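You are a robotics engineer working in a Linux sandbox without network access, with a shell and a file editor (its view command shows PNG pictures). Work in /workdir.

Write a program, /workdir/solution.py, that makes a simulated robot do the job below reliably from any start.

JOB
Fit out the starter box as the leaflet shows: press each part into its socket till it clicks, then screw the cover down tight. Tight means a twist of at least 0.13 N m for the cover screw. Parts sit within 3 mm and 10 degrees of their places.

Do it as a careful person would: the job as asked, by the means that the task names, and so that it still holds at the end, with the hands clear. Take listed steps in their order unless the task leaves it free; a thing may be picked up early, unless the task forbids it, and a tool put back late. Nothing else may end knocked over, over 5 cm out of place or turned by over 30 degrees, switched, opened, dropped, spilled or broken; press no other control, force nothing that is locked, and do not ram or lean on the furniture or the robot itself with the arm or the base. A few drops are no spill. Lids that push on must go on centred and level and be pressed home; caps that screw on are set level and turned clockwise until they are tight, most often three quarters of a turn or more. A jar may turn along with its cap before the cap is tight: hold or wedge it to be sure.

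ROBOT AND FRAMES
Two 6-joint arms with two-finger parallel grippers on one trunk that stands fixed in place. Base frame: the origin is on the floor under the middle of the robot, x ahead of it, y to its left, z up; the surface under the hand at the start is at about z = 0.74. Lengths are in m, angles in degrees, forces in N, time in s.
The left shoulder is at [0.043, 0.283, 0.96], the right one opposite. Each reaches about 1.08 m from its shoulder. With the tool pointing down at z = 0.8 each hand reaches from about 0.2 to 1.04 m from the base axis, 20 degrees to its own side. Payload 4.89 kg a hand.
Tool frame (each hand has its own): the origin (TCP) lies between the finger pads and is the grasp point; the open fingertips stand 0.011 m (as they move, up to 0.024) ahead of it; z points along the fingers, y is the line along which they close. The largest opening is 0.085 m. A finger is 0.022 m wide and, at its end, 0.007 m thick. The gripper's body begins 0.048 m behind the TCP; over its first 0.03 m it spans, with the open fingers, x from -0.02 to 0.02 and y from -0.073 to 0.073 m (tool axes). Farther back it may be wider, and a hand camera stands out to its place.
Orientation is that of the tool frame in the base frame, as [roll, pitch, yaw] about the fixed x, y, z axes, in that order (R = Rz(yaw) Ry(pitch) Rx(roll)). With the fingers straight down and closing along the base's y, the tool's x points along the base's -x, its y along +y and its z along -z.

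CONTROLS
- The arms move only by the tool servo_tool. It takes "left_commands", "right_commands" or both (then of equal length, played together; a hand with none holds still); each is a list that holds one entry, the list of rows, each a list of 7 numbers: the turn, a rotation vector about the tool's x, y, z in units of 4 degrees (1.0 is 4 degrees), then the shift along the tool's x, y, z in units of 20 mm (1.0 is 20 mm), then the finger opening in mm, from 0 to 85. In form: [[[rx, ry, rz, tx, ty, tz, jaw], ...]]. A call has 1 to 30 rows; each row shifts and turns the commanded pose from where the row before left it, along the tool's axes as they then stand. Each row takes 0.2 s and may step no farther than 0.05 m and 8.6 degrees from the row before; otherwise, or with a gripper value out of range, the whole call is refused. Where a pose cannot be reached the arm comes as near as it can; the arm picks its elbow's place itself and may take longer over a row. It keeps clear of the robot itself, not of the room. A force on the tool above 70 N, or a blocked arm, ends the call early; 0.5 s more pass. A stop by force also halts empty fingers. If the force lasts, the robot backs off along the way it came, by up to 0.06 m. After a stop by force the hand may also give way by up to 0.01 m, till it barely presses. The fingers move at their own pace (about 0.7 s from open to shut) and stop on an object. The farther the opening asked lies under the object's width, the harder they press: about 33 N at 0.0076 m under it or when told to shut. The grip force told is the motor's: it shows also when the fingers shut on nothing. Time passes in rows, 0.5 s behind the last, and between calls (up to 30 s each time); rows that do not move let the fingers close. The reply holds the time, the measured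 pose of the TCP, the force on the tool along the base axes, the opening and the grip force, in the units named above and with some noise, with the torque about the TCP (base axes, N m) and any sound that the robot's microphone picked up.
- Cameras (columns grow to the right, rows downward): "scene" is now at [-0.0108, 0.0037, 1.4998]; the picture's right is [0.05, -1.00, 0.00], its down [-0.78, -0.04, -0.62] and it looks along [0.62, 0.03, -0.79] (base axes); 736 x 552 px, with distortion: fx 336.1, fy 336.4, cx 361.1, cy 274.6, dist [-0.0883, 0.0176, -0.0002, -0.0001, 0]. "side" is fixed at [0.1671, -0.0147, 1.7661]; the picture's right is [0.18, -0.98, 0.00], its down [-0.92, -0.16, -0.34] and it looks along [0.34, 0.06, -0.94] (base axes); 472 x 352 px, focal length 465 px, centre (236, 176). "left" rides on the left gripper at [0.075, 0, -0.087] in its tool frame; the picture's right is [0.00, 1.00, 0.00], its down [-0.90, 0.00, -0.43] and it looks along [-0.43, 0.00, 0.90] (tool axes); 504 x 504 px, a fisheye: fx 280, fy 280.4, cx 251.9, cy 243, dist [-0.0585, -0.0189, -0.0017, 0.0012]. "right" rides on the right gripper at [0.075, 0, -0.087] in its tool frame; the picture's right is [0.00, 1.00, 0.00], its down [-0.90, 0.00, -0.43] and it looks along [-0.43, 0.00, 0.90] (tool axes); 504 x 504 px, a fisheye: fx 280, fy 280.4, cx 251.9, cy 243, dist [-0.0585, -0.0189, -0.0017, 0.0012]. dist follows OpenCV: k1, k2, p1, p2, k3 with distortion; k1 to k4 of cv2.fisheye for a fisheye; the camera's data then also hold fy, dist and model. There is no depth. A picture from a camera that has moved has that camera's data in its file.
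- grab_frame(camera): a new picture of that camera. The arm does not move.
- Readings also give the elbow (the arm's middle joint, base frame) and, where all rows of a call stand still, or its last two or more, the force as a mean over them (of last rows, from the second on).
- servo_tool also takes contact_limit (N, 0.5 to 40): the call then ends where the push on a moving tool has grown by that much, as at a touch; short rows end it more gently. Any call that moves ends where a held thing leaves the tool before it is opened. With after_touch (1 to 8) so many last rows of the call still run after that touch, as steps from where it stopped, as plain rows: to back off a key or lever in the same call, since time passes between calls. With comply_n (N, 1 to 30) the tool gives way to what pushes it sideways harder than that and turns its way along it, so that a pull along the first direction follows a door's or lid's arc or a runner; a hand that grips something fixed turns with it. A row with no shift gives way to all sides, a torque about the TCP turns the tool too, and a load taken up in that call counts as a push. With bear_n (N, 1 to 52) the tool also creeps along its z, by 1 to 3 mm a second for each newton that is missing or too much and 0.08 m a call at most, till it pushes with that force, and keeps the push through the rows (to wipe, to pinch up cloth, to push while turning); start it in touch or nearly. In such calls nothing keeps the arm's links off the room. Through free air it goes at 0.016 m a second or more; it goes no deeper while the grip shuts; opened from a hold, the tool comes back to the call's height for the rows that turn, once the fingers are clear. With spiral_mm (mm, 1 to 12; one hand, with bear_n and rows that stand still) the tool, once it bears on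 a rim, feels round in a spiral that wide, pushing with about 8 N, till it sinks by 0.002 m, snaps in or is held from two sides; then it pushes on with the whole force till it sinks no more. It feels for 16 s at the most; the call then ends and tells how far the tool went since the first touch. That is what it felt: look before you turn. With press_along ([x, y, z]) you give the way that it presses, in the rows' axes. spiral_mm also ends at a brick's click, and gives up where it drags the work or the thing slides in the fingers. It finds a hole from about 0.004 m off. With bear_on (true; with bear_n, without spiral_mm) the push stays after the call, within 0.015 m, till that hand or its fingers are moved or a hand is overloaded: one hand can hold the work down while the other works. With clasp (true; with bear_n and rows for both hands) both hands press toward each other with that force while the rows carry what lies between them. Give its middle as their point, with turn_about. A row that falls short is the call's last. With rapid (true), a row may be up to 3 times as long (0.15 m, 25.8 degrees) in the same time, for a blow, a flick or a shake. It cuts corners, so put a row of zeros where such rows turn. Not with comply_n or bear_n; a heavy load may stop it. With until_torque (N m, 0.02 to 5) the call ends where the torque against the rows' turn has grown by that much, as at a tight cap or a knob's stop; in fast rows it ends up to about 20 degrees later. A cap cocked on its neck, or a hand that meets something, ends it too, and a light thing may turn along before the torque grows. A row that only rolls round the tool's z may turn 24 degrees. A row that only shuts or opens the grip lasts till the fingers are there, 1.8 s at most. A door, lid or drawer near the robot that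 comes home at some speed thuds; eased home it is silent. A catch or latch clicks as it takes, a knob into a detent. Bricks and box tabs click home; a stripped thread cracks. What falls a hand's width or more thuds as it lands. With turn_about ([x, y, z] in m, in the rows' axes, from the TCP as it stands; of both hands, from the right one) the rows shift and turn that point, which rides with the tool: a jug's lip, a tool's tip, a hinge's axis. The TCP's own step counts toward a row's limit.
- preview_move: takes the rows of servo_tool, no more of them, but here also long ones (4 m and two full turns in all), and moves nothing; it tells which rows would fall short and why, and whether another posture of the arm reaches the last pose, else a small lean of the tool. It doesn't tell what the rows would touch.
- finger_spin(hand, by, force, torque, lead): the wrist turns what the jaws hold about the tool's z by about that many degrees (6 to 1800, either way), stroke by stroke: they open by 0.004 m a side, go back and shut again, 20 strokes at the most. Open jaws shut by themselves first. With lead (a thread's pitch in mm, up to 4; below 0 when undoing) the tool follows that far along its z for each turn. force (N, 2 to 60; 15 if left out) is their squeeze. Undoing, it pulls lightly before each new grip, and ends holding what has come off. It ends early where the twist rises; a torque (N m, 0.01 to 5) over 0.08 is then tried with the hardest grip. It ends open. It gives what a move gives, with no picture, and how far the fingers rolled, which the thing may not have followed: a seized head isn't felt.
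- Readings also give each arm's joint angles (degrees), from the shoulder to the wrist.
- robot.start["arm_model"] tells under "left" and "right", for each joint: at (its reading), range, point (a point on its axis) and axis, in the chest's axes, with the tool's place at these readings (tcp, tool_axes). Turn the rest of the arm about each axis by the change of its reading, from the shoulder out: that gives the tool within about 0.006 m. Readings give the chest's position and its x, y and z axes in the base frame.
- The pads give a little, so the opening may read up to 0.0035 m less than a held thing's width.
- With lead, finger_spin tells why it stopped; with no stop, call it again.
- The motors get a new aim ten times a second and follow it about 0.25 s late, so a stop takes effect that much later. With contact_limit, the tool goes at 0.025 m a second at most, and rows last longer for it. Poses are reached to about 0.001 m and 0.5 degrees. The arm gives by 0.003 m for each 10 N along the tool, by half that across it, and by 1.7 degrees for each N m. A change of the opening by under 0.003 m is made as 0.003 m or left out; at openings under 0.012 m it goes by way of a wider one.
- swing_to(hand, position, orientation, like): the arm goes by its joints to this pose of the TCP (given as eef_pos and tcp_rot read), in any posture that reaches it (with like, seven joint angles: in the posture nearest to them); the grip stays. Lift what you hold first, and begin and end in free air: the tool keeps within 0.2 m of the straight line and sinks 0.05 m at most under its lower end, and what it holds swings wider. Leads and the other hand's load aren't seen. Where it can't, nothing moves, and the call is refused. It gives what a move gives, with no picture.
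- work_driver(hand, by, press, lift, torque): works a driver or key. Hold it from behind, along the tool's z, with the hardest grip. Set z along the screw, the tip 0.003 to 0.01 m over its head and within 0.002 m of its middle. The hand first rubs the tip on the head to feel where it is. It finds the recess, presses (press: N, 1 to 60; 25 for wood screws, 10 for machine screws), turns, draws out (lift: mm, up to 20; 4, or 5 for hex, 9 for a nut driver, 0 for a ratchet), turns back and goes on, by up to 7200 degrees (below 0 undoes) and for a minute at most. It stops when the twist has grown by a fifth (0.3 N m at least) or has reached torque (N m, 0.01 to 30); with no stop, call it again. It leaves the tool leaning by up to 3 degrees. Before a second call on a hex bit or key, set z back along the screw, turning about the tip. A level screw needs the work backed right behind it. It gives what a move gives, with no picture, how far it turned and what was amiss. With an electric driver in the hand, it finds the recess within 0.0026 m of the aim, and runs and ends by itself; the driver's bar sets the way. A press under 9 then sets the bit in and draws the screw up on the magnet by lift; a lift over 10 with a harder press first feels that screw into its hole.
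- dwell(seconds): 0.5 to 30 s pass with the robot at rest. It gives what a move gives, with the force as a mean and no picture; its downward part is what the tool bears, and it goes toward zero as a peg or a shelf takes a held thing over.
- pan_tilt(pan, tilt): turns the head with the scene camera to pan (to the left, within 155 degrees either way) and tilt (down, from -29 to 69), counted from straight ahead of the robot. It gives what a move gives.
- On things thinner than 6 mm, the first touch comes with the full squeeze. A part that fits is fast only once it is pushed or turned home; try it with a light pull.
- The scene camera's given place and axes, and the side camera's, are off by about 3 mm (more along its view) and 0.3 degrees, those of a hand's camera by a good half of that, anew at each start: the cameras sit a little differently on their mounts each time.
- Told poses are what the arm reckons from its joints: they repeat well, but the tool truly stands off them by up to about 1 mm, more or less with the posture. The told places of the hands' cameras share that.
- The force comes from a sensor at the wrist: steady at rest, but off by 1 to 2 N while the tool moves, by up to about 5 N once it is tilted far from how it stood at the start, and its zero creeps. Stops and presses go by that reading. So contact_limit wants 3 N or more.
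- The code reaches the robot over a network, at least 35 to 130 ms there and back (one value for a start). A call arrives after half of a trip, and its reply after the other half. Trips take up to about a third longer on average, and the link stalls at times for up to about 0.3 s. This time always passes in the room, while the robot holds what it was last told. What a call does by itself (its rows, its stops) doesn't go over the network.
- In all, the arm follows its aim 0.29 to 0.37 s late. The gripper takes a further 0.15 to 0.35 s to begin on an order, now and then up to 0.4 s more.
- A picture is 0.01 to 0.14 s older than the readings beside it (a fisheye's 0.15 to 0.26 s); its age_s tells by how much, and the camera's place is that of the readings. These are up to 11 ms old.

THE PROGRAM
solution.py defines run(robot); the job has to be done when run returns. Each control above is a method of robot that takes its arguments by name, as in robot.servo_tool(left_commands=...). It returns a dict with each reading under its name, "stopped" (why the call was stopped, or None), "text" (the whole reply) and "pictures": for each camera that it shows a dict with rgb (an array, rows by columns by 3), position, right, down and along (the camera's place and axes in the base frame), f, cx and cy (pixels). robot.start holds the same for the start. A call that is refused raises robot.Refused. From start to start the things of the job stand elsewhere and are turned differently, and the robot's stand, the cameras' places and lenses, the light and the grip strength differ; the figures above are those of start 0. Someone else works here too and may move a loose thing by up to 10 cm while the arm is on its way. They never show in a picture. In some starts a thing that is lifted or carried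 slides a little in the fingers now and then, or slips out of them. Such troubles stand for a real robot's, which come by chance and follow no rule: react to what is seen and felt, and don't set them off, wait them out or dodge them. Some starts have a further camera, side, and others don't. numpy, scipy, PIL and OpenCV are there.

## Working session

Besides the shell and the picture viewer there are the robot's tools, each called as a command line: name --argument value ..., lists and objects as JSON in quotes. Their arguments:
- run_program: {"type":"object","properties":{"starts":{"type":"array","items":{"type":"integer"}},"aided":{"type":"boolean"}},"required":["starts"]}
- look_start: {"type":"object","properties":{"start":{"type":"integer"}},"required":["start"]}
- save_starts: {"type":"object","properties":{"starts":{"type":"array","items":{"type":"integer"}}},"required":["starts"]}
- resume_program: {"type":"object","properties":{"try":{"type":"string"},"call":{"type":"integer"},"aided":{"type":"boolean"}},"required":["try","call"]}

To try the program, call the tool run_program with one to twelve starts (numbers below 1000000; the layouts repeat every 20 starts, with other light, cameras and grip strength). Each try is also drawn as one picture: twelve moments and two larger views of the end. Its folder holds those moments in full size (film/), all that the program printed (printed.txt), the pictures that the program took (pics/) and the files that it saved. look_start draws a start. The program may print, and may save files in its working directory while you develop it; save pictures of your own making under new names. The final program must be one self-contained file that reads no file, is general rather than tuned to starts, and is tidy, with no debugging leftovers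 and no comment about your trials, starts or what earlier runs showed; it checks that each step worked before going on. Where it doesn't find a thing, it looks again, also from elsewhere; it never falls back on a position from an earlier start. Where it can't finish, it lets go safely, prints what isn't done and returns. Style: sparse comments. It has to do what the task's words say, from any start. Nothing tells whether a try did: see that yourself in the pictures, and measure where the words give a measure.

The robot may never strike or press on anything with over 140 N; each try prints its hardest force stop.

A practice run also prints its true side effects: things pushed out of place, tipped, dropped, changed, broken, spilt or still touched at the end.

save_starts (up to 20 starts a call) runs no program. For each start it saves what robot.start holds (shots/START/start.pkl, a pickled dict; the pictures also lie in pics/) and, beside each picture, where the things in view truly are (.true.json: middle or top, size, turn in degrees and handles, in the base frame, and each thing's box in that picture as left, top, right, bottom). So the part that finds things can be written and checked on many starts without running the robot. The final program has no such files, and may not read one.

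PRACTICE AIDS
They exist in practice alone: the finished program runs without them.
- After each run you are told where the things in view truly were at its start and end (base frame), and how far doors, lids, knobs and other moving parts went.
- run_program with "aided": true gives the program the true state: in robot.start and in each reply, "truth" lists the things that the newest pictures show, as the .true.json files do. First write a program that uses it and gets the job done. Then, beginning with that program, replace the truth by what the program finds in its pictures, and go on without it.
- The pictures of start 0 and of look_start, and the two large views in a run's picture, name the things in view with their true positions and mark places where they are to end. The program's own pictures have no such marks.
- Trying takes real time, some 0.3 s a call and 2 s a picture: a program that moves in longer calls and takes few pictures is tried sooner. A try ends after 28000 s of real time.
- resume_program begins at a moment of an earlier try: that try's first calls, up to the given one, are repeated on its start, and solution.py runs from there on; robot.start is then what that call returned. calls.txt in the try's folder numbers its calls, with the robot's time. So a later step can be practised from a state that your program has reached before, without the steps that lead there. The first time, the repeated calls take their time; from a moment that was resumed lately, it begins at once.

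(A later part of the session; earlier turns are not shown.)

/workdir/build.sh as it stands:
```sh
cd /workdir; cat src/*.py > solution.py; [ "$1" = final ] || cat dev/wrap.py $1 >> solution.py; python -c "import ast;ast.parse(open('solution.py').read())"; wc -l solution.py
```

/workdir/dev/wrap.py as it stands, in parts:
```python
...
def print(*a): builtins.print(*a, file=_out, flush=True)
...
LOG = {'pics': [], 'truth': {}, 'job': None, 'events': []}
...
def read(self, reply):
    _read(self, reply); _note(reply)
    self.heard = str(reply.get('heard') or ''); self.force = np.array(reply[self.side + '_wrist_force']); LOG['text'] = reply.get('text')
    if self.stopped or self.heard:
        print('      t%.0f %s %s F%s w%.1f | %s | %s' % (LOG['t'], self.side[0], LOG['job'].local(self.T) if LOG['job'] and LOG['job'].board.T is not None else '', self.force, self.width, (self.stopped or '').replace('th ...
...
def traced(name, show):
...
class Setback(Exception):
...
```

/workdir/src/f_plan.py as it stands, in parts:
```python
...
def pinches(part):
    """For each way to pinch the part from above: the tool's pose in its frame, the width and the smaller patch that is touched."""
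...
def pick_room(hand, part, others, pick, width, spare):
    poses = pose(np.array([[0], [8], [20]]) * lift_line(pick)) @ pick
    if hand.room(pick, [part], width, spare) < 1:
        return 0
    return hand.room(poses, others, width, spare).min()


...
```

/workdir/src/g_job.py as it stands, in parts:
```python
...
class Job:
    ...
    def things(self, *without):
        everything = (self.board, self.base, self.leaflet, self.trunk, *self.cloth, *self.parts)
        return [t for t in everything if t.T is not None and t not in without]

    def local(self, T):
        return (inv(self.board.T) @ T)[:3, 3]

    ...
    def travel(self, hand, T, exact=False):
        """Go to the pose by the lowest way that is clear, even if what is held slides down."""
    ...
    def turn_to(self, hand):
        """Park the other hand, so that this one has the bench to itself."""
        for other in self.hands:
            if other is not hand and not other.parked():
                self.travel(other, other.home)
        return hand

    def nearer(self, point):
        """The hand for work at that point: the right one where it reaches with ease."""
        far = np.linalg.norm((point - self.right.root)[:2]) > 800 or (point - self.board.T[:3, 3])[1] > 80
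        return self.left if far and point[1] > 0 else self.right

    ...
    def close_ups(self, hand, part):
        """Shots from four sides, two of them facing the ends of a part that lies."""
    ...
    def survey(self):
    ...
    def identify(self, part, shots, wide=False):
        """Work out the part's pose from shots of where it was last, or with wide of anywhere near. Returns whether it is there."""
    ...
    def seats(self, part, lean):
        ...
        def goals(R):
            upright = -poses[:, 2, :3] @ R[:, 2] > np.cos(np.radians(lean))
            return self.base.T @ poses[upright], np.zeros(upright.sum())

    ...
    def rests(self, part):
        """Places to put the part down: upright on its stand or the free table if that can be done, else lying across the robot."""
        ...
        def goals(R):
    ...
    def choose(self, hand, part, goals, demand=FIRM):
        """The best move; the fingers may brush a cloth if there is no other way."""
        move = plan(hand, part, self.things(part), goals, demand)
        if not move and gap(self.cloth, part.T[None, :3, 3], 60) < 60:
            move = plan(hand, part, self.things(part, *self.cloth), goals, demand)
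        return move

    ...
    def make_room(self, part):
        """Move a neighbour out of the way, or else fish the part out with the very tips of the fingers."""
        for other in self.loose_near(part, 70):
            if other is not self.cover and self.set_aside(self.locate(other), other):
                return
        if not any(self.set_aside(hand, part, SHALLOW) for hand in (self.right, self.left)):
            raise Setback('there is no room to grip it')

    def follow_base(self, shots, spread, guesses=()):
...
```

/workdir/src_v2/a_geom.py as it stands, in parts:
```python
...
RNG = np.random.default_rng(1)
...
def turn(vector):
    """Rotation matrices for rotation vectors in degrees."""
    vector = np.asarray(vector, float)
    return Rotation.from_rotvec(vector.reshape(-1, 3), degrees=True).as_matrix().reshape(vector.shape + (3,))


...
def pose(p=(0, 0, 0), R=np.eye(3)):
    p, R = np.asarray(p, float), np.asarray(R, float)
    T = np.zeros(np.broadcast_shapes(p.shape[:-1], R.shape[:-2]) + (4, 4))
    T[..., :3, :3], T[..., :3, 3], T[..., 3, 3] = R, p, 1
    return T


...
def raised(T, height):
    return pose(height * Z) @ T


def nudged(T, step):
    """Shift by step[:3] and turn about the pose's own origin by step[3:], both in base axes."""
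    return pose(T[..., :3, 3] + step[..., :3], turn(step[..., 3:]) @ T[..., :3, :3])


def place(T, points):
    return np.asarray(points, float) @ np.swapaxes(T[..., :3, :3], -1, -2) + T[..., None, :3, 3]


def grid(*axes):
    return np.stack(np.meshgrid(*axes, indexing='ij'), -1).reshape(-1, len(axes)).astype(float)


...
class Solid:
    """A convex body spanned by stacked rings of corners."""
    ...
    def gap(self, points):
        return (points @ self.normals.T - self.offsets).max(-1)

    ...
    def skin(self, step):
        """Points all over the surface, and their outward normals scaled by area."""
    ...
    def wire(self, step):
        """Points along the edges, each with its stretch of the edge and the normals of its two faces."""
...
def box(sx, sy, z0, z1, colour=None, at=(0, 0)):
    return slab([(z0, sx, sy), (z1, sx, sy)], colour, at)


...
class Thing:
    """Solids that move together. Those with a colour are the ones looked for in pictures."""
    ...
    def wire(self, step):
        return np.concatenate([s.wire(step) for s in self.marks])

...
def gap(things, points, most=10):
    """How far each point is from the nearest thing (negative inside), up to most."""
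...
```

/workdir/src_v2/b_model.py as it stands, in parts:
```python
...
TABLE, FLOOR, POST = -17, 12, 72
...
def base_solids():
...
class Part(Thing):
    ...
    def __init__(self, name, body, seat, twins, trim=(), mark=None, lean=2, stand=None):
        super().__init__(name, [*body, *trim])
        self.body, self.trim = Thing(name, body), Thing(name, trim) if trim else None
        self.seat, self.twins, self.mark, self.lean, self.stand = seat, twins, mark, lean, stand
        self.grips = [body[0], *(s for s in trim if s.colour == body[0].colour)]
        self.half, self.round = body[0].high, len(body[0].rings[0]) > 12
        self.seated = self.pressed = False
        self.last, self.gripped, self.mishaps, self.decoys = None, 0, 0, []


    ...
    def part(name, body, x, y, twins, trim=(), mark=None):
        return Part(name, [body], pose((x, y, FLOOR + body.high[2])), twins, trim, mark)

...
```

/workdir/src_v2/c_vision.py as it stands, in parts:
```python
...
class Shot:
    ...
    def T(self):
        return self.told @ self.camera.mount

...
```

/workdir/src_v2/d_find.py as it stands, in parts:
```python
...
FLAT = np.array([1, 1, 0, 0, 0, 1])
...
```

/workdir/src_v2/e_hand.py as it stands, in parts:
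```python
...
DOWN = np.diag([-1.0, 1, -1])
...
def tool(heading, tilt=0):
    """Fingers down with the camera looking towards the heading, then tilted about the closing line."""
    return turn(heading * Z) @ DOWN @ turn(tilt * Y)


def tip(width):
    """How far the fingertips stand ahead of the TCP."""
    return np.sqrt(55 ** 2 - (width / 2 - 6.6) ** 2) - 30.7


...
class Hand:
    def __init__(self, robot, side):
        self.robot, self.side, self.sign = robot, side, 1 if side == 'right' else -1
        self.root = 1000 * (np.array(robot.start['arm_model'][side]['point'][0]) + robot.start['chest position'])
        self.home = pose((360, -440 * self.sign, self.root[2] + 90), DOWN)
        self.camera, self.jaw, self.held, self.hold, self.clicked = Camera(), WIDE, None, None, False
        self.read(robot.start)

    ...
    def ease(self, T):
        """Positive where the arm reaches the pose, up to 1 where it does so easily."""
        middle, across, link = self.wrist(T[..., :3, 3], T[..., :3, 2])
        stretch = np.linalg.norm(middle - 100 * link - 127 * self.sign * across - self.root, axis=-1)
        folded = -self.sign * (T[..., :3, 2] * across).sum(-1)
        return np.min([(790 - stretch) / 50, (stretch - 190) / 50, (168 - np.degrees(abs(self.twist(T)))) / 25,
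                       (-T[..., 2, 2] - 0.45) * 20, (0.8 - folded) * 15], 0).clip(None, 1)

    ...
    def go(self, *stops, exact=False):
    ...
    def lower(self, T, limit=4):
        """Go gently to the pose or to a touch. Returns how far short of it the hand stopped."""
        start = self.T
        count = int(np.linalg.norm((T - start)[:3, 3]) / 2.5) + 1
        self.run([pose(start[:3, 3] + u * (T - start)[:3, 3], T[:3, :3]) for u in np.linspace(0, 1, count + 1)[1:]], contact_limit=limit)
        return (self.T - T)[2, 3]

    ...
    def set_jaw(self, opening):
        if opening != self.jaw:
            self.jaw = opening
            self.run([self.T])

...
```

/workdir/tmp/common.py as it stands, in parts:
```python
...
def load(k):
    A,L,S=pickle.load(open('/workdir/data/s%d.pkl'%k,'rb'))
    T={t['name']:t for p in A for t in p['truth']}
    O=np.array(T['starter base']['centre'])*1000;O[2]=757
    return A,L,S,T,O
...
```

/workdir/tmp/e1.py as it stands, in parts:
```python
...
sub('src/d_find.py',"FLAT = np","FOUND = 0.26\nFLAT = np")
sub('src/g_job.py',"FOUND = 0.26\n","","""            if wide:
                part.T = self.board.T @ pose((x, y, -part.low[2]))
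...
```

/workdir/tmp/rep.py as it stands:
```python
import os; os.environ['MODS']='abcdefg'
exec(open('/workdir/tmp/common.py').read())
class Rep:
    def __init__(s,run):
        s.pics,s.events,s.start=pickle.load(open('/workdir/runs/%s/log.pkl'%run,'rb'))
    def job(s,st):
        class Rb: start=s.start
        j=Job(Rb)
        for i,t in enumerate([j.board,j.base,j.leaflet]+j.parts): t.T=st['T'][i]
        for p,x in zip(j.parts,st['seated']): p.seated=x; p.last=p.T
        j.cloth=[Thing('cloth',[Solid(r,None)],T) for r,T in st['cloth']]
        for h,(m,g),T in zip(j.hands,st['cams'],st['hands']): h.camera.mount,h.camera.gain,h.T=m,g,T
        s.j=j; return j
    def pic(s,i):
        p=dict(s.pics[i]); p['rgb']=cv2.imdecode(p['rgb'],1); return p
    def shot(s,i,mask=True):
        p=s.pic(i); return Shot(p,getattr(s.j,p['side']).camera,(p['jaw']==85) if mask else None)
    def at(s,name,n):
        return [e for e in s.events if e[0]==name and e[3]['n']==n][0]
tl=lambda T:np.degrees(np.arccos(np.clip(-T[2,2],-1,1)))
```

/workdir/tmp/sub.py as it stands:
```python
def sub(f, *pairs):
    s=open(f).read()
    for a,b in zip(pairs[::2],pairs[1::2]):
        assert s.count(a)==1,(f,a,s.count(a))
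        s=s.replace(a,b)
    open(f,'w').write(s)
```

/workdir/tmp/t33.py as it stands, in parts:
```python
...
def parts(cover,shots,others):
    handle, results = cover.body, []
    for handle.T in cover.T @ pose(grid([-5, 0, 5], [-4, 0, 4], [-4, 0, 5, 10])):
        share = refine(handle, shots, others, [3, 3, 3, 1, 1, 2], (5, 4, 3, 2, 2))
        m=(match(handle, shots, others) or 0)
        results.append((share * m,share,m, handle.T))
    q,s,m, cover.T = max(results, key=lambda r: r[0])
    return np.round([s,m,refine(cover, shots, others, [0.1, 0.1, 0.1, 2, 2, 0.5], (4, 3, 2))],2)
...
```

```bash
cd /workdir && cat > tmp/t44.py <<'E'
exec(open('/workdir/tmp/rep.py').read())
r=Rep('022_start3'); e=r.at('identify',39); j=r.job(e[3]); p=part=j.parts[1]
hand=j.right; others=j.things(p); demand=SHALLOW; goals=j.rests(p)
tips = grid(np.arange(-15, 16, 3), [0], np.arange(-24, 24.1, demand.step))
for pinch, width, patch, area in pinches(part):
    places, merits = goals(pinch[:3, :3])
    offset = (patch @ pinch[:3, :3])[None] - tips[:, None]
    size = np.sqrt(((abs(offset[..., 0]) < 10) & (offset[..., 2] < -demand.behind) & (offset[..., 2] > -36)) @ area)
    holds = pinch @ pose(tips - tip(width) * Z); picks = part.T @ holds; ease = hand.ease(picks)
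    keep = np.flatnonzero((size > demand.patch) & (ease > 0))
    if not len(keep): continue
    keep = keep[hand.room(picks[keep], [part], width, 2.5, True) > 1]
    if not len(keep): continue
    room = hand.room(picks[keep], others, width, 2.5, False)
    k=room.argmax()
    if room[k]>0: print(width,len(places),'%.0f'%tl(picks[0]),'%.1f'%picks[0][2,1],room[k].round(1),size[keep[k]].round(1),(room>0.3).sum(), size[keep[room>0.3]].max(initial=0).round(1))
E
python tmp/t44.py | head -70
```

```text
26 4 5 -0.0 0.8 6.9 7 7.8
26 4 2 -0.0 3.3 3.0 24 9.6
26 4 10 -0.0 3.2 3.4 23 10.1
26 4 17 -0.0 2.9 5.4 16 9.9
26 4 25 -0.0 2.4 4.6 12 10.6
26 4 32 -0.0 2.0 3.0 8 9.9
26 4 40 -0.0 1.1 2.6 4 5.0
26 4 40 0.0 1.1 2.6 4 5.0
26 4 32 0.0 2.0 3.0 8 9.9
26 4 25 0.0 2.4 4.6 12 10.6
26 4 17 0.0 2.9 5.4 16 9.9
26 4 10 0.0 3.2 3.4 23 10.1
26 4 2 0.0 3.3 3.0 24 9.6
26 4 5 0.0 0.8 6.9 7 7.8
```

```bash
cd /workdir && sed -i "s/self.grips = \[body\[0\], \*/self.grips = [*body, */" src/b_model.py && grep -n "self.grips" src/b_model.py && cat > tmp/t44.py <<'E'
exec(open('/workdir/tmp/rep.py').read())
r=Rep('022_start3'); e=r.at('identify',39); j=r.job(e[3]); p=j.parts[1]
for h in j.hands:
  for d in (FIRM,SHALLOW):
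    t=time.time(); m=j.choose(h,p,j.rests(p),d)
    print(h.side,d,time.time()-t)
    if m:
        pick=p.T@m.hold; print(m.width,m.merit,tl(pick),'tip',j.local(pick@pose(tip(m.width)*Z)),m.hold[:3,3]+tip(m.width)*m.hold[:3,2],pick_room(h,p,j.things(p),pick,m.width,2.5))
for n in (24,30):
    e=r.at('identify',n); j=r.job(e[3]); p=j.parts[e[1][0]]
    for k in range(3):
        m=j.choose(j.right,p,j.seats(p,p.lean)); pick=p.T@m.hold
        print(m.width,m.merit,tl(pick),tl(m.goal@m.hold),m.hold[:3,3]+tip(m.width)*m.hold[:3,2])
E
python tmp/t44.py
```

```text
74:        self.grips = [*body, *(s for s in trim if s.colour == body[0].colour)]
left Demand(patch=6, behind=2.5, room=0.8, weight=0.25, step=1.5) 1.7539689540863037
left Demand(patch=2.5, behind=0.5, room=0.3, weight=1.5, step=0.75) 4.306329011917114
51 14.29428948062621 2.4452352060683067 tip [ -4.81 -32.44  22.38] [-3.    3.75  0.  ] 0.5602445381057173
right Demand(patch=6, behind=2.5, room=0.8, weight=0.25, step=1.5) 1.5240442752838135
right Demand(patch=2.5, behind=0.5, room=0.3, weight=1.5, step=0.75) 4.13652777671814
51 14.559139523800019 9.945235206068327 tip [ -2.44 -33.26  22.46] [-0.49  3.72  0.  ] 0.559536625706528
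14 7.552176870051531 4.676310850554341e-06 2.7088937013863847 [4.49 0.21 0.  ]
14 7.5972899139573995 4.676310850554341e-06 2.7088937013863847 [4.49 0.21 0.  ]
14 7.589417513082418 4.676310850554341e-06 2.7088937013863847 [4.49 0.21 0.  ]
14 7.6410056263195685 7.5000000123978365 14.954825432978435 [ 4.46 -0.16  0.59]
14 7.837695476047605 7.5000000123978365 14.954825432978435 [ 4.46 -0.16  0.59]
14 7.841359745868482 7.5000000123978365 14.954825432978435 [ 4.46 -0.16  0.59]
```

```bash
cd /workdir && nproc && cat > tmp/mc.py <<'E'
exec(open('/workdir/tmp/rep.py').read())
import multiprocessing as mp
def hollow():
    S=[s for s in base_solids()]
    out=[s for s in S[:16]]
    def rect(sx,sy,rim,at):
        return [box(3,sy+6.6,FLOOR,rim,None,(at[0]+d*(sx/2+1.8),at[1])) for d in(-1,1)]+[box(sx+6.6,3,FLOOR,rim,None,(at[0],at[1]+d*(sy/2+1.8))) for d in(-1,1)]
    out=[s for s in S if s.high[2]<=12.1 or s.high[2]>23 or s.colour=='white' and len(s.rings[0])==4]
    for y in (10,-18,-46): out+=rect(20,14,20,(-34,y))
    out+=rect(30,16,21,(-33,-77))+rect(36,18,21,(30,-74))+rect(31.7,22,21,(28,-38))
    for r_,at in((17,(30,64)),(20,(30,10))):
        for a in range(0,360,30): out.append(box(3.3,12.5,FLOOR,22,None,(r_+2,0)).at(pose((*at,0),turn(a*Z))))
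    return out
r=Rep('022_start3'); e=r.at('identify',39)
def trial(seed):
    rng=np.random.default_rng(seed); j=r.job(e[3])
    i=rng.choice([0,1,1,2,3,4,5,6,7,8,9]); p=j.parts[i]
    for k,q in enumerate(j.parts):
        q.seated=k<i
        if k<i: q.T=j.base.T@q.seat
    true=[Thing('b',hollow(),j.base.T)]+j.things(p,j.base,j.leaflet,j.trunk)
    pts=np.vstack([np.vstack([s.corners,s.wire(2)[:,0] if len(s.rings[0])==4 else s.corners,s.skin(3)[0]]) for s in p.solids])
    T=j.base.T@pose((rng.uniform(-75,75),rng.uniform(-115,115),110),Rotation.random(random_state=seed).as_matrix())
    ok=lambda Ts: gap(true,place(Ts,pts),1).min(-1)>-0.2
    while ok(raised(T,-1)): T=raised(T,-1)
    for it in range(150):
        st=rng.normal(size=(24,6))*[1,1,1,5,5,5]*rng.choice([0.3,0.7,1.5],(24,1)); st[:,2]=-abs(st[:,2])*rng.choice([0.1,0.3,1],24)
        Ts=nudged(T,st); g=ok(Ts)
        if g.any(): T=Ts[g][Ts[g][:,2,3].argmin()]
    p.T=T; res='none'
    if j.choose(j.right,p,j.rests(p)) or j.choose(j.left,p,j.seats(p,p.lean)): res='firm'
    elif j.choose(j.right,p,j.rests(p),SHALLOW): res='shallow'
    elif j.choose(j.left,p,j.rests(p),SHALLOW): res='shallowL'
    return seed,int(i),res,inv(j.base.T)@T
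if __name__=='__main__':
    with mp.Pool(6) as P: R=P.map(trial,range(int(sys.argv[1])),1)
    pickle.dump(R,open('tmp/mc.pkl','wb'))
    import collections; print(collections.Counter((i,x) for _,i,x,_ in R))
    for s,i,x,T in R:
        if x!='firm': print(s,i,x,T[:3,3].round(0),T[2,:3].round(1),T[:2,2].round(1))
E
time OMP_NUM_THREADS=1 OPENBLAS_NUM_THREADS=1 timeout 570 python tmp/mc.py 240
```

```text
2
Counter({(6, 'firm'): 24, (7, 'firm'): 23, (1, 'firm'): 23, (3, 'firm'): 22, (8, 'firm'): 21, (9, 'firm'): 21, (5, 'firm'): 20, (2, 'firm'): 18, (4, 'firm'): 16, (0, 'firm'): 15, (1, 'shallow'): 9, (4, 'shallow'): 6, (8, 'none'): 4, (0, 'none'): 3, (3, 'shallow'): 2, (9, 'shallow'): 2, (1, 'none'): 2, (0, 'shallow'): 2, (3, 'none'): 2, (2, 'shallow'): 2, (8, 'shallow'): 1, (6, 'shallow'): 1, (4, 'none'): 1})
11 1 shallow [-2. 17. 19.] [ 0.4 -0.9  0. ] [0.5 0.9]
14 1 shallow [-15.  57.  26.] [ 1.   0.  -0.3] [0.7 0.6]
16 4 shallow [-26. -99.  24.] [-0.6  0.8 -0. ] [ 1. -0.]
20 8 none [ -3. -57.  28.] [-0.1 -1.   0.3] [ 0.9 -0.4]
24 3 shallow [-9. 16. 19.] [-0. -1.  0.] [0.1 1. ]
26 8 shallow [-32. -98.  33.] [ 1.  -0.3  0. ] [-1. -0.]
29 9 shallow [ -4. -18.  34.] [-0.4  0.9  0.4] [-0.6 -0.7]
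30 1 shallow [ 15. -75.  19.] [ 0.5 -0.9 -0. ] [1. 0.]
32 8 none [  1. -20.  28.] [ 0.   0.9 -0.3] [-0.8  0.6]
35 1 none [-22. 125.   7.] [ 1.   0.1 -0. ] [ 1.  -0.1]
41 6 shallow [ 37. -92.  33.] [-0.3  0.4  0.9] [ 0.  -0.5]
57 0 shallow [ 5. 76. 19.] [-0.1  1.   0. ] [0.5 0.9]
64 4 shallow [ -5. -54.  19.] [-0.  1.  0.] [-0.4  0.9]
77 0 shallow [  3. -59.  24.] [-0.9 -0.4 -0.2] [-0.2 -1. ]
79 1 shallow [-53.  99.  21.] [ 0.9 -0.3 -0. ] [ 1. -0.]
81 0 none [-44.  96.  19.] [-0.8  0.5 -0. ] [1. 0.]
89 8 none [52. 33. 33.] [-0.9 -0.3 -0.2] [-0.6  0.8]
93 9 shallow [  0. -14.  32.] [0.  0.8 0.7] [0.7 0.3]
107 1 shallow [-10.  -6.  19.] [-0.6  0.8 -0. ] [-0.  1.]
121 1 shallow [-21.  64.  27.] [ 0.3  0.9 -0.3] [ 0.7 -0.6]
132 8 none [55. 41. 31.] [-0.3  0.9  0.3] [0.6 0.8]
135 4 shallow [-23.  96.  24.] [-0.5  0.9 -0.1] [-1.  -0.3]
145 4 shallow [-33.  94.  22.] [-1.  0.  0.] [-0.9  0.3]
148 1 none [-0. 50. 19.] [-1. -0.  0.] [-0.7  0.8]
155 1 shallow [ 55. -36.  19.] [ 0.1 -1.   0. ] [0. 1.]
162 4 shallow [-28.  29.  28.] [ 0.4  0.6 -0.7] [-0.1 -0.7]
186 0 none [21. 91. 19.] [ 0.8  0.6 -0. ] [0.9 0.4]
196 1 shallow [-16.  57.  26.] [-0.8 -0.6  0.3] [-0.8 -0.6]
199 3 none [ 23. -96.  23.] [-0.5 -0.9  0. ] [ 1. -0.]
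200 0 none [ 34. -95.  19.] [0.1 1.  0. ] [-1.  -0.1]
201 2 shallow [  2. -13.  19.] [-0. -1.  0.] [ 0.4 -0.9]
206 4 none [-21. 138.   7.] [ 0. -1. -0.] [-0.5 -0.9]
219 1 shallow [-29.  69.  29.] [ 0.5 -0.8  0.4] [-0.2  0.9]
221 2 shallow [-35.  94.  22.] [-1. -0.  0.] [-0.8  0.6]
222 3 shallow [29. 65. 19.] [ 0.  1. -0.] [ 0. -1.]
227 3 none [ -4. -81.  23.] [-0.   0.9  0.4] [-0.9  0.1]
236 4 shallow [-32.  93.  22.] [ 1. -0. -0.] [ 0.7 -0.7]
real	7m40.320s
user	15m5.351s
sys	0m1.146s
```

```bash
cd /workdir && cat tmp/exp_head.py | head -50; ls dev; grep -n "" runs/022_start3/calls.txt | sed -n '95,125p' | cut -c1-150
```

```text
import numpy as np
def run(robot):
    def show(tag,o=None):
        g=robot.grab_frame(camera='right')
        print(tag,[(t['centre'],t.get('tilt'),t.get('yaw')) for t in g['truth'] if t['name']=='cover screw' and t['centre'][1]<0], o and (o['right_eef_pos'],o['right_wrist_force'],o['right_gripper_width'],(o['stopped'] or '')[:150],o.get('heard')))
    still=lambda jaw,n=6:[[[0,0,0,0,0,0,jaw]]*n]
    show('start',robot.start)
ba.py
ba2.py
cam.py
e1.py
e2.py
e3.py
e4.py
e5.py
e6.py
e7.py
lib0.py
lib1.py
s2.py
sweep.py
wrap.py
95:95 309.9 s servo_tool
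96:96 310.1 s grab_frame
97:97 311.9 s servo_tool
98:98 313.2 s servo_tool
99:99 316.7 s servo_tool
100:100 318.0 s servo_tool
101:101 319.6 s servo_tool
102:102 324.8 s servo_tool
103:103 326.8 s servo_tool
104:104 333.5 s servo_tool
105:105 335.2 s servo_tool
106:106 335.4 s grab_frame
107:107 340.1 s servo_tool
108:108 340.2 s grab_frame
109:109 342.8 s servo_tool
110:110 343.0 s grab_frame
111:111 347.7 s servo_tool
112:112 347.9 s grab_frame
113:113 361.6 s servo_tool
114:114 361.8 s grab_frame
115:115 368.0 s servo_tool
116:116 368.1 s grab_frame
117:117 373.3 s servo_tool
118:118 373.4 s grab_frame
119:119 378.2 s servo_tool
120:120 378.3 s grab_frame
121:121 383.6 s servo_tool
122:122 385.0 s servo_tool
123:123 385.1 s grab_frame
124:124 389.9 s servo_tool
125:125 390.0 s grab_frame
```

```bash
cd /workdir && cat > tmp/hook.py <<'E'
# usage: hook.py RUN EVENT N  -> tmp/h.py restores the job's state after that event
exec(open('/workdir/tmp/rep.py').read())
import base64
r=Rep(sys.argv[1]); st=r.at(sys.argv[2],int(sys.argv[3]))[3]
blob=base64.b64encode(pickle.dumps((st,{k:r.start[k] for k in('arm_model','chest position')}))).decode()
open('/workdir/tmp/h.py','w').write('''
import base64
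_ST, _S0 = pickle.loads(base64.b64decode(%r))
def _survey(j):
    LOG['job'] = j; st = _ST
    for i,t in enumerate([j.board,j.base,j.leaflet]+j.parts): t.T=st['T'][i]
    for p,x in zip(j.parts,st['seated']): p.seated=x; p.last=p.T
    j.cloth=[Thing('cloth',[Solid(r,None)],T) for r,T in st['cloth']]
    for h,(m,g) in zip(j.hands,st['cams']): h.camera.mount,h.camera.gain=m,g; h.jaw=h.width
Job.survey = _survey
_fit_in = Job.fit_in
STOP = %s
def fit_in(j, part):
    if not part.seated and j.parts.index(part) <= STOP: _fit_in(j, part)
Job.fit_in = fit_in
_run2 = run
def run(robot):
    for k, v in _S0.items(): robot.start.setdefault(k, v)
    _run2(robot)
''' % (blob, sys.argv[4]))
E
python tmp/hook.py 022_start3 identify 39 1 && bash build.sh tmp/h.py
```

```text
1641 solution.py
```

resume_program --try "022_start3" --call 120 --aided true

```text
start 3: the program ran to its end; ended at 585 s after 78 calls; force stops 0; side effects: none; picture: runs/023_start3/film.png
truly, at the start (base frame, m): starter cover middle [0.57, 0.39, 0.798], turned 0.0 degrees; start capacitor middle [0.68, -0.223, 0.757], turned -78.0 degrees; air switch middle [0.656, -0.038, 0.771], turned -34.0 degrees; start relay middle [0.554, -0.254, 0.751], turned 55.0 degrees; surge module middle [0.68, 0.1, 0.766], turned -26.0 degrees; overload breaker middle [0.681, -0.107, 0.765], turned 5.0 degrees; red jumper middle [0.538, -0.022, 0.764], turned 15.0 degrees; yellow jumper middle [0.433, -0.115, 0.747], turned -160.0 degrees; green jumper middle [0.429, -0.214, 0.752], turned -172.0 degrees; cartridge fuse middle [0.57, -0.117, 0.768], turned 0.0 degrees; cartridge fuse middle [0.57, -0.171, 0.768], turned 0.0 degrees; cover screw middle [0.498, 0.292, 0.772], turned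 -90.0 degrees; cover screw middle [0.498, -0.01, 0.772], turned -90.0 degrees; starter base middle [0.545, 0.145, 0.793], turned -90.0 degrees; starter kit board middle [0.57, 0.145, 0.755], turned -90.0 degrees; starter box leaflet middle [0.825, 0.185, 0.873], turned -92.0 degrees
truly, at the end (base frame, m): starter cover middle [0.57, 0.39, 0.798], turned 0.0 degrees; start capacitor middle [0.68, -0.223, 0.757], turned -78.0 degrees; air switch middle [0.656, -0.038, 0.771], turned -35.0 degrees; start relay middle [0.554, -0.254, 0.751], turned 55.0 degrees; surge module middle [0.68, 0.1, 0.766], turned -26.0 degrees; overload breaker middle [0.681, -0.107, 0.765], turned 5.0 degrees; red jumper middle [0.538, -0.022, 0.764], turned 16.0 degrees; yellow jumper middle [0.433, -0.115, 0.747], turned -160.0 degrees; green jumper middle [0.429, -0.214, 0.752], turned -172.0 degrees; cartridge fuse middle [0.501, 0.203, 0.78], turned -90.0 degrees; cartridge fuse middle [0.53, 0.203, 0.78], turned 90.0 degrees; cover screw middle [0.498, 0.292, 0.772], turned -90.0 degrees; cover screw middle [0.498, -0.01, 0.772], turned -90.0 degrees; shop towel middle [0.646, -0.383, 0.756], its own corners [[0.672, -0.404, 0.741], [0.706, -0.316, 0.772], [0.666, -0.275, 0.741], [0.547, -0.489, 0.741]], 27% lying open; crumpled work shirt middle [0.629, 0.632, 0.786], its own corners (two of the hem, then the upper outer ends) [[0.586, 0.533, 0.742], [0.605, 0.565, 0.741], [0.669, 0.535, 0.771], [0.655, 0.536, 0.744]], the middle of its top edge [0.65, 0.69, 0.819], 13% lying open
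seated xx-----------
```

```bash
cd /workdir && cut -c1-230 runs/023_start3/log.txt | head -40
```

```text
  t397 #4 identify fuse n4 True q0.41 ev0.00 [ -1.7 -33.6  18.8] up[-0.  1. -0.] err[-0.1  0.4 -0.4] tilt 90/112 (1s)
  t397 #4 choose w51 merit 14.5 tilt 14>14 up[-0.  1.  0.] hold[1.9 4.4 0. ] room 0.6 6.0 (4s)
  t428 #5 grip right w50.9 (0s)
      t447 r [-171.8 -120.5   14.9] F[1.1 0.3 1.2] w50.9 | stopped in row 16 (right hand): TOUCH; the commanded pose no | 
  t467 #9 identify fuse n4 True q0.45 ev0.00 [-175.7 -121.   -10.3] up[-0.  1.  0.] err[ 0.1 -0.3 -0.5] tilt 90/113 (1s)
  t467 #9 choose w14 merit 7.8 tilt 0>14 up[-0.3  1.   0. ] hold[ 0.1 -4.5  0. ] room 2.2 1.5 (1s)
  t491 #10 grip right w13.7 (0s)
  t504 #11 follow_base [-0.3  0.4  0. ] tilt 0.0 | ['[-14.9  13.4 117.3] up[-0.3  1.  -0. ] err[-0.3  0.4 -0.9] tilt 90/127'] (0s)
      t515 r [-10.4  59.1  41.2] F[1.2 0.1 1.6] w13.7 | stopped in row 13 (right hand): TOUCH; the commanded pose no | 
  t515 #11 bring_in high -0.3 (1s)
      t536 r [-16.1  59.1  54. ] F[ 0.8 -0.4  1.3] w0.0 | stopped in row 9 (right hand): TOUCH; the commanded pose now | 
      t538 r [-15.2  59.5  53.1] F[-2.6 -5.8 29.9] w0.0 |  | snap
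  t541 #11 install SEATED (1s)
  t566 #15 follow_base [-0.1  0.4 -1. ] tilt 0.1 | [] (4s)
  t566 #15 inspect  (14s)
Not done: green jumper, yellow jumper, red jumper, breaker, air switch, capacitor, relay, surge module, cover, screw, screw
```

```bash
cd /workdir && cp tmp/h.py tmp/h2.py && cat >> tmp/h2.py <<'E'
def truth(h):
    o=h.robot.grab_frame(camera='scene'); o2=h.robot.grab_frame(camera='right')
    return [(t['centre'],t.get('tilt'),t.get('yaw')) for t in o['truth']+o2['truth'] if 'fuse' in t['name'] and t['centre'][1]<0.19][:1]
def work(j):
    j.survey(); p=j.parts[1]; h=j.right
    axis=p.T[:3,2]; head=np.degrees(np.arctan2(axis[1],axis[0]))
    R=max([tool(head),tool(head+180)],key=lambda R:h.ease(pose(p.T[:3,3],R)))
    for above in (3.3,4.3):
        T=pose(p.T[:3,3]+(above+tip(14))*Z,R)
        j.travel(h,raised(T,40)); h.set_jaw(22); h.go(raised(T,15),exact=True); print(h.lower(T,6)); h.set_jaw(0)
        print('pinch',above,h.width,truth(h)); h.go(raised(h.T,15)); print('lift',h.width,truth(h))
        h.run([h.T]*25); print('held',h.width,truth(h)); h.go(raised(T,0.5)); h.set_jaw(22); h.go(raised(T,40)); print('back',truth(h))
    T=pose(p.T[:3,3]+(7+tip(0))*Z,R)
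    h.set_jaw(0); h.go(raised(T,15),exact=True); print(h.lower(raised(T,-4),3))
    s=h.T
    h.run([s]*3+[pose(u*Y)@s for u in np.linspace(0,20,14)],bear_n=4)
    print('drag',(h.T-s)[:3,3],h.force,truth(h)); h.go(raised(h.T,40)); print(truth(h))
Job.work=work
E
bash build.sh tmp/h2.py
```

```text
1659 solution.py
```

resume_program --try "022_start3" --call 120 --aided true

```text
start 3: the program ran to its end; ended at 379 s after 2 calls; force stops 0; side effects: none; picture: runs/024_start3/film.png
truly, at the start (base frame, m): starter cover middle [0.57, 0.39, 0.798], turned 0.0 degrees; start capacitor middle [0.68, -0.223, 0.757], turned -78.0 degrees; air switch middle [0.656, -0.038, 0.771], turned -34.0 degrees; start relay middle [0.554, -0.254, 0.751], turned 55.0 degrees; surge module middle [0.68, 0.1, 0.766], turned -26.0 degrees; overload breaker middle [0.681, -0.107, 0.765], turned 5.0 degrees; red jumper middle [0.538, -0.022, 0.764], turned 15.0 degrees; yellow jumper middle [0.433, -0.115, 0.747], turned -160.0 degrees; green jumper middle [0.429, -0.214, 0.752], turned -172.0 degrees; cartridge fuse middle [0.57, -0.117, 0.768], turned 0.0 degrees; cartridge fuse middle [0.57, -0.171, 0.768], turned 0.0 degrees; cover screw middle [0.498, 0.292, 0.772], turned -90.0 degrees; cover screw middle [0.498, -0.01, 0.772], turned -90.0 degrees; starter base middle [0.545, 0.145, 0.793], turned -90.0 degrees; starter kit board middle [0.57, 0.145, 0.755], turned -90.0 degrees; starter box leaflet middle [0.825, 0.185, 0.873], turned -92.0 degrees
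truly, at the end (base frame, m): starter cover middle [0.57, 0.39, 0.798], turned 0.0 degrees; start capacitor middle [0.68, -0.223, 0.757], turned -78.0 degrees; air switch middle [0.656, -0.038, 0.771], turned -35.0 degrees; start relay middle [0.554, -0.254, 0.751], turned 55.0 degrees; surge module middle [0.68, 0.1, 0.766], turned -26.0 degrees; overload breaker middle [0.681, -0.107, 0.765], turned 5.0 degrees; red jumper middle [0.538, -0.022, 0.764], turned 16.0 degrees; yellow jumper middle [0.433, -0.115, 0.747], turned -160.0 degrees; green jumper middle [0.429, -0.214, 0.752], turned -172.0 degrees; cartridge fuse middle [0.501, 0.203, 0.78], turned -90.0 degrees; cartridge fuse middle [0.543, 0.111, 0.776], turned 71.0 degrees; cover screw middle [0.498, 0.292, 0.772], turned -90.0 degrees; cover screw middle [0.498, -0.01, 0.772], turned -90.0 degrees; starter base middle [0.545, 0.145, 0.793], turned -90.0 degrees; starter kit board middle [0.57, 0.145, 0.755], turned -90.0 degrees; starter box leaflet middle [0.825, 0.185, 0.873], turned -92.0 degrees
seated x------------
```

```bash
cd /workdir && cut -c1-230 runs/024_start3/log.txt | head -40
```

```text
Stopped: 85.1 is not a number from 0 to 85
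The hands could not be cleared: 85.1 is not a number from 0 to 85
Not done: fuse, green jumper, yellow jumper, red jumper, breaker, air switch, capacitor, relay, surge module, cover, screw, screw
```

```bash
cd /workdir && sed -i 's/h.jaw=h.width/h.jaw=min(85,h.width)/' tmp/hook.py tmp/h2.py && bash build.sh tmp/h2.py
```

```text
1659 solution.py
```

resume_program --try "022_start3" --call 120 --aided true

```text
start 3: the program ran to its end; ended at 407 s after 14 calls; force stops 0; side effects: none; picture: runs/025_start3/film.png
truly, at the start (base frame, m): starter cover middle [0.57, 0.39, 0.798], turned 0.0 degrees; start capacitor middle [0.68, -0.223, 0.757], turned -78.0 degrees; air switch middle [0.656, -0.038, 0.771], turned -34.0 degrees; start relay middle [0.554, -0.254, 0.751], turned 55.0 degrees; surge module middle [0.68, 0.1, 0.766], turned -26.0 degrees; overload breaker middle [0.681, -0.107, 0.765], turned 5.0 degrees; red jumper middle [0.538, -0.022, 0.764], turned 15.0 degrees; yellow jumper middle [0.433, -0.115, 0.747], turned -160.0 degrees; green jumper middle [0.429, -0.214, 0.752], turned -172.0 degrees; cartridge fuse middle [0.57, -0.117, 0.768], turned 0.0 degrees; cartridge fuse middle [0.57, -0.171, 0.768], turned 0.0 degrees; cover screw middle [0.498, 0.292, 0.772], turned -90.0 degrees; cover screw middle [0.498, -0.01, 0.772], turned -90.0 degrees; starter base middle [0.545, 0.145, 0.793], turned -90.0 degrees; starter kit board middle [0.57, 0.145, 0.755], turned -90.0 degrees; starter box leaflet middle [0.825, 0.185, 0.873], turned -92.0 degrees
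truly, at the end (base frame, m): starter cover middle [0.57, 0.39, 0.798], turned 0.0 degrees; start capacitor middle [0.68, -0.223, 0.757], turned -78.0 degrees; air switch middle [0.656, -0.038, 0.771], turned -35.0 degrees; start relay middle [0.554, -0.254, 0.751], turned 55.0 degrees; surge module middle [0.68, 0.1, 0.766], turned -26.0 degrees; overload breaker middle [0.681, -0.107, 0.765], turned 5.0 degrees; red jumper middle [0.538, -0.022, 0.764], turned 16.0 degrees; yellow jumper middle [0.433, -0.115, 0.747], turned -160.0 degrees; green jumper middle [0.429, -0.214, 0.752], turned -172.0 degrees; cartridge fuse middle [0.501, 0.203, 0.78], turned -90.0 degrees; cartridge fuse middle [0.543, 0.112, 0.776], turned 71.0 degrees; cover screw middle [0.498, 0.292, 0.772], turned -90.0 degrees; cover screw middle [0.498, -0.01, 0.772], turned -90.0 degrees; shop towel middle [0.646, -0.383, 0.756], its own corners [[0.672, -0.404, 0.741], [0.706, -0.316, 0.772], [0.666, -0.275, 0.741], [0.547, -0.489, 0.741]], 27% lying open; crumpled work shirt middle [0.629, 0.632, 0.786], its own corners (two of the hem, then the upper outer ends) [[0.586, 0.533, 0.742], [0.605, 0.565, 0.741], [0.669, 0.535, 0.771], [0.655, 0.536, 0.744]], the middle of its top edge [0.65, 0.69, 0.819], 13% lying open
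seated x------------
```

```bash
cd /workdir && cut -c1-230 runs/025_start3/log.txt | head -40
```

```text
0.29145913857837513
pinch 3.3 0.0 [([0.543, 0.112, 0.776], 114, 71.0)]
      t400 r [ -2.  -34.3  61.5] F[ 0.2 -0.6 -0.3] w0.0 | stopped in row 3 (right hand): the held thing left the tool; | 
Stopped: stopped in row 3 (right hand): the held thing left the tool; the commanded pose is now the measured one
Not done: fuse, green jumper, yellow jumper, red jumper, breaker, air switch, capacitor, relay, surge module, cover, screw, screw
```

```bash
cd /workdir && sed -i 's/for above in (3.3,4.3):/for above in ():/; s/h.set_jaw(0); h.go(raised(T,15),exact=True)/j.travel(h,raised(T,40)); h.set_jaw(0); h.go(raised(T,15),exact=True)/' tmp/h2.py && cat >> tmp/h2.py <<'E'
def work2(j):
    work(j); p=j.parts[1]; h=j.right
    for d in ((0,-25,0),(-10,10,0),(0,30,0)):
        j.identify(p,j.close_ups(h,p))
        axis=p.T[:3,2]; head=np.degrees(np.arctan2(axis[1],axis[0]))
        R=max([tool(head+90),tool(head-90)],key=lambda R:h.ease(pose(p.T[:3,3],R)))
        T=pose(p.T[:3,3]+(7+tip(0))*Z,R)
        j.travel(h,raised(T,40)); h.set_jaw(0); h.go(raised(T,15),exact=True); print(h.lower(raised(T,-4),3)); s=h.T
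        h.run([s]*3+[pose(u*np.array(d))@s for u in np.linspace(0,1,16)],bear_n=4)
        print('drag',d,(h.T-s)[:3,3],h.force,truth(h)); h.go(raised(h.T,40)); print(truth(h))
Job.work=work2
E
bash build.sh tmp/h2.py
```

```text
1670 solution.py
```

resume_program --try "022_start3" --call 120 --aided true

```text
start 3: the program ran to its end; ended at 484 s after 45 calls; force stops 0; side effects: none; picture: runs/026_start3/film.png
truly, at the start (base frame, m): starter cover middle [0.57, 0.39, 0.798], turned 0.0 degrees; start capacitor middle [0.68, -0.223, 0.757], turned -78.0 degrees; air switch middle [0.656, -0.038, 0.771], turned -34.0 degrees; start relay middle [0.554, -0.254, 0.751], turned 55.0 degrees; surge module middle [0.68, 0.1, 0.766], turned -26.0 degrees; overload breaker middle [0.681, -0.107, 0.765], turned 5.0 degrees; red jumper middle [0.538, -0.022, 0.764], turned 15.0 degrees; yellow jumper middle [0.433, -0.115, 0.747], turned -160.0 degrees; green jumper middle [0.429, -0.214, 0.752], turned -172.0 degrees; cartridge fuse middle [0.57, -0.117, 0.768], turned 0.0 degrees; cartridge fuse middle [0.57, -0.171, 0.768], turned 0.0 degrees; cover screw middle [0.498, 0.292, 0.772], turned -90.0 degrees; cover screw middle [0.498, -0.01, 0.772], turned -90.0 degrees; starter base middle [0.545, 0.145, 0.793], turned -90.0 degrees; starter kit board middle [0.57, 0.145, 0.755], turned -90.0 degrees; starter box leaflet middle [0.825, 0.185, 0.873], turned -92.0 degrees
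truly, at the end (base frame, m): starter cover middle [0.57, 0.39, 0.798], turned 0.0 degrees; start capacitor middle [0.68, -0.223, 0.757], turned -78.0 degrees; air switch middle [0.656, -0.038, 0.771], turned -35.0 degrees; start relay middle [0.554, -0.254, 0.751], turned 55.0 degrees; surge module middle [0.68, 0.1, 0.766], turned -26.0 degrees; overload breaker middle [0.681, -0.107, 0.765], turned 5.0 degrees; red jumper middle [0.538, -0.022, 0.764], turned 16.0 degrees; yellow jumper middle [0.433, -0.115, 0.747], turned -160.0 degrees; green jumper middle [0.429, -0.214, 0.752], turned -172.0 degrees; cartridge fuse middle [0.501, 0.203, 0.78], turned -90.0 degrees; cartridge fuse middle [0.541, 0.103, 0.776], turned 72.0 degrees; cover screw middle [0.498, 0.292, 0.772], turned -90.0 degrees; cover screw middle [0.498, -0.01, 0.772], turned -90.0 degrees; shop towel middle [0.646, -0.383, 0.756], its own corners [[0.672, -0.404, 0.741], [0.706, -0.316, 0.772], [0.666, -0.275, 0.741], [0.547, -0.489, 0.741]], 27% lying open; crumpled work shirt middle [0.629, 0.632, 0.786], its own corners (two of the hem, then the upper outer ends) [[0.586, 0.533, 0.742], [0.605, 0.565, 0.741], [0.669, 0.535, 0.771], [0.655, 0.536, 0.744]], the middle of its top edge [0.65, 0.69, 0.819], 13% lying open
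seated x------------
```

```bash
cd /workdir && cut -c1-230 runs/026_start3/log.txt | head -40
```

```text
      t393 r [ -1.8 -33.5  49.8] F[ 0.2 -0.2  1. ] w0.0 | stopped in row 8 (right hand): TOUCH; the commanded pose now | 
4.0874405315298645
drag [-0.5 20.1  0. ] [-0.6 -2.7  3.3] [([0.542, 0.12, 0.776], 91, 71.0)]
[([0.542, 0.12, 0.776], 90, 71.0)]
  t424 #4 identify fuse n4 True q0.42 ev0.00 [ -3.3 -25.4  18.7] up[0. 1. 0.] err[-0.7 -0.3 -0.5] tilt 90/90 (1s)
      t447 r [ -3.3 -25.1  49.8] F[ 0.1 -0.5  1.6] w0.0 | stopped in row 8 (right hand): TOUCH; the commanded pose now | 
4.190394750948144
drag (0, -25, 0) [ -0.7 -24.6   0.2] [0.4 0.6 2. ] [([0.541, 0.103, 0.776], 91, 72.0)]
[([0.541, 0.103, 0.776], 90, 72.0)]
  t475 #8 identify fuse n4 False q0.07 ev0.00 none (2s)
Stopped: 'NoneType' object is not subscriptable
Not done: fuse, green jumper, yellow jumper, red jumper, breaker, air switch, capacitor, relay, surge module, cover, screw, screw
```

```bash
cd /workdir && cat > tmp/t45.py <<'E'
exec(open('/workdir/tmp/rep.py').read())
import multiprocessing as mp
r=Rep('022_start3'); e=r.at('identify',39)
R=[x for x in pickle.load(open('tmp/mc.pkl','rb')) if x[2]=='none']
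def one(x):
    seed,i,_,T=x; j=r.job(e[3]); part=p=j.parts[i]; hand=j.right
    for k,q in enumerate(j.parts):
        q.seated=k<i
        if k<i: q.T=j.base.T@q.seat
    p.T=j.base.T@T; t=time.time()
    others, shell = j.things(part), part.body.shell()
    top = (*part.T[:2, 3], place(part.T, shell)[:, 2].max() + tip(0))
    steps = np.linspace(0, 1, 10)[:, None] * RNG.normal(size=(400, 1, 6)) * [25, 25, 0, 0, 0, 25]
    poses = nudged(pose(top, turn(RNG.uniform(0, 360, (400, 1, 1)) * Z) @ DOWN), steps)
    gaps = gap(others, place(nudged(raised(part.T, 1), steps), shell), 30)
    free = (gaps.min((1, 2)) > min(gaps[0, 0].min(), 0) - 1.5)
    n1=free.sum()
    free[free] = (hand.room(poses[free], others, 0, rough=True).min(1) > 1) & (hand.ease(poses[free]).min(1) > 0)
    merit = np.where(free, np.linalg.norm(steps[:,-1,:2],axis=1), -1)
    out=[];T0=p.T; t=time.time()-t
    for k in np.argsort(-merit)[:min(free.sum(),16):4]:
        p.T=nudged(T0,steps[k,-1]); out.append((steps[k,-1,[0,1,5]].round().tolist(), bool(j.choose(hand,p,j.rests(p),SHALLOW))))
    return seed,i,T[:3,3].round(),n1,free.sum(),'%.1fs'%t,out
with mp.Pool(2) as P:
    for o in P.imap(one,R): print(*o)
E
OMP_NUM_THREADS=1 OPENBLAS_NUM_THREADS=1 timeout 570 python tmp/t45.py
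```

```text
20 8 [ -3. -57.  28.] 12 10 3.5s [([7.0, 36.0, -11.0], True), ([3.0, -10.0, -31.0], True), ([-2.0, 1.0, 1.0], False)]
```

```bash
cd /workdir && free -m | head -2 && python - <<'E'
s=open('tmp/t45.py').read()
s=s.replace("part.body.shell()\n","part.body.shell()\n    shell = shell[::1 + len(shell) // 150]\n").replace("[25, 25, 0, 0, 0, 25]","[20, 20, 0, 0, 0, 20]").replace("shell), 30)","shell), 2)").replace("400","800").replace("0, 1, 10)","0, 1, 8)")
s=s.replace("with mp.Pool(2) as P:\n    for o in P.imap(one,R): print(*o)","for x in R: print(*one(x),flush=True)")
open('tmp/t45.py','w').write(s)
E
time timeout 570 python tmp/t45.py
```

```text
               total        used        free      shared  buff/cache   available
Mem:            3984         255        3817          13          71        3728
20 8 [ -3. -57.  28.] 61 50 0.5s [([10.0, 38.0, -17.0], True), ([6.0, 29.0, -9.0], True), ([2.0, 23.0, 19.0], True), ([4.0, 20.0, 18.0], True)]
32 8 [  1. -20.  28.] 139 116 0.7s [([6.0, -47.0, 11.0], True), ([-3.0, -33.0, -7.0], True), ([12.0, -27.0, 38.0], True), ([-2.0, -26.0, 11.0], True)]
35 1 [-22. 125.   7.] 203 16 0.3s [([66.0, 18.0, 13.0], True), ([23.0, 23.0, -16.0], False), ([20.0, 15.0, 2.0], False), ([2.0, 11.0, 30.0], False)]
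81 0 [-44.  96.  19.] 390 190 0.6s [([-52.0, 27.0, -10.0], True), ([-43.0, 20.0, 16.0], True), ([-29.0, 34.0, -3.0], True), ([-41.0, 10.0, 18.0], True)]
89 8 [52. 33. 33.] 225 207 0.8s [([68.0, -17.0, 2.0], True), ([51.0, 18.0, -5.0], True), ([48.0, 20.0, 3.0], True), ([43.0, 13.0, 5.0], True)]
132 8 [55. 41. 31.] 255 139 0.8s [([61.0, -22.0, 18.0], True), ([53.0, -14.0, 1.0], True), ([39.0, 33.0, -27.0], True), ([43.0, 20.0, -18.0], True)]
148 1 [-0. 50. 19.] 20 4 0.5s [([-5.0, -1.0, -11.0], True)]
186 0 [21. 91. 19.] 81 12 0.5s [([42.0, 18.0, 9.0], True), ([12.0, 15.0, 20.0], True), ([7.0, 4.0, 2.0], False)]
199 3 [ 23. -96.  23.] 317 70 0.5s [([20.0, -56.0, -10.0], True), ([42.0, -28.0, 15.0], True), ([44.0, -7.0, -36.0], True), ([3.0, -35.0, 15.0], True)]
200 0 [ 34. -95.  19.] 261 93 0.5s [([21.0, -60.0, -27.0], True), ([32.0, -33.0, -60.0], True), ([33.0, -25.0, -31.0], True), ([37.0, 8.0, 8.0], True)]
206 4 [-21. 138.   7.] 337 55 0.3s [([52.0, -5.0, 15.0], True), ([34.0, -3.0, 5.0], True), ([24.0, -5.0, -0.0], True), ([7.0, 18.0, 12.0], False)]
227 3 [ -4. -81.  23.] 71 5 0.5s [([2.0, 31.0, 8.0], True), ([-7.0, 10.0, 5.0], False)]
real	2m5.126s
user	3m17.562s
sys	0m2.188s
```

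```bash
cd /workdir/src && cat > ../tmp/e2.py <<'E'
exec(open('/workdir/tmp/sub.py').read())
sub('g_job.py',
"""        \"\"\"Move a neighbour out of the way, or else fish the part out with the very tips of the fingers.\"\"\"
""", """        \"\"\"Move a neighbour out of the way, or fish the part out with the very tips of the fingers, or shift it.\"\"\"
""",
"""            raise Setback('there is no room to grip it')
""", """            self.drag(self.nearer(part.T[:3, 3]), part)

    def drag(self, hand, part):
        \"\"\"Draw the part under a fingertip as far as there is a free way.\"\"\"
        others, shell = self.things(part), part.body.shell()
        top = (*part.T[:2, 3], place(part.T, shell)[:, 2].max() + tip(0))
        ways = np.linspace(0, 1, 14)[:, None] * RNG.uniform(-30, 30, (600, 1, 6)) * FLAT
        gaps = gap(others, place(nudged(raised(part.T, 1), ways), shell[::1 + len(shell) // 200]), 0).min(2)
        for way in sorted(ways[gaps.min(1) > gaps[0, 0] - 0.8], key=lambda way: -np.linalg.norm(way[-1, :2])):
            poses = nudged(pose(top, tool(RNG.uniform(0, 360))), way)
            if hand.ease(poses).min() > 0 and hand.room(poses, others, 0).min() > 1:
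                self.travel(self.turn_to(hand), raised(poses[0], 45))
                hand.set_jaw(0)
                hand.go(raised(poses[0], 12))
                short = hand.lower(raised(poses[0], -10), 3)
                hand.run(raised(poses, short - 11), contact_limit=12)
                part.last, part.T = part.T, None
                return hand.go(raised(hand.T, 45))
        raise Setback('there is no room to grip it')
""")
E
python ../tmp/e2.py; cd ..; python tmp/hook.py 022_start3 identify 39 1; cat >> tmp/h.py <<'E'
_make_room = Job.make_room
N=[0]
def make_room(j, p):
    N[0]+=1
    if N[0]<3: return j.drag(j.right,p)
    _make_room(j,p)
Job.make_room=make_room
E
cat >> dev/wrap.py <<'E'
traced('drag', lambda j, r, *a: '')
E
bash build.sh tmp/h.py
```

```text
1667 solution.py
```

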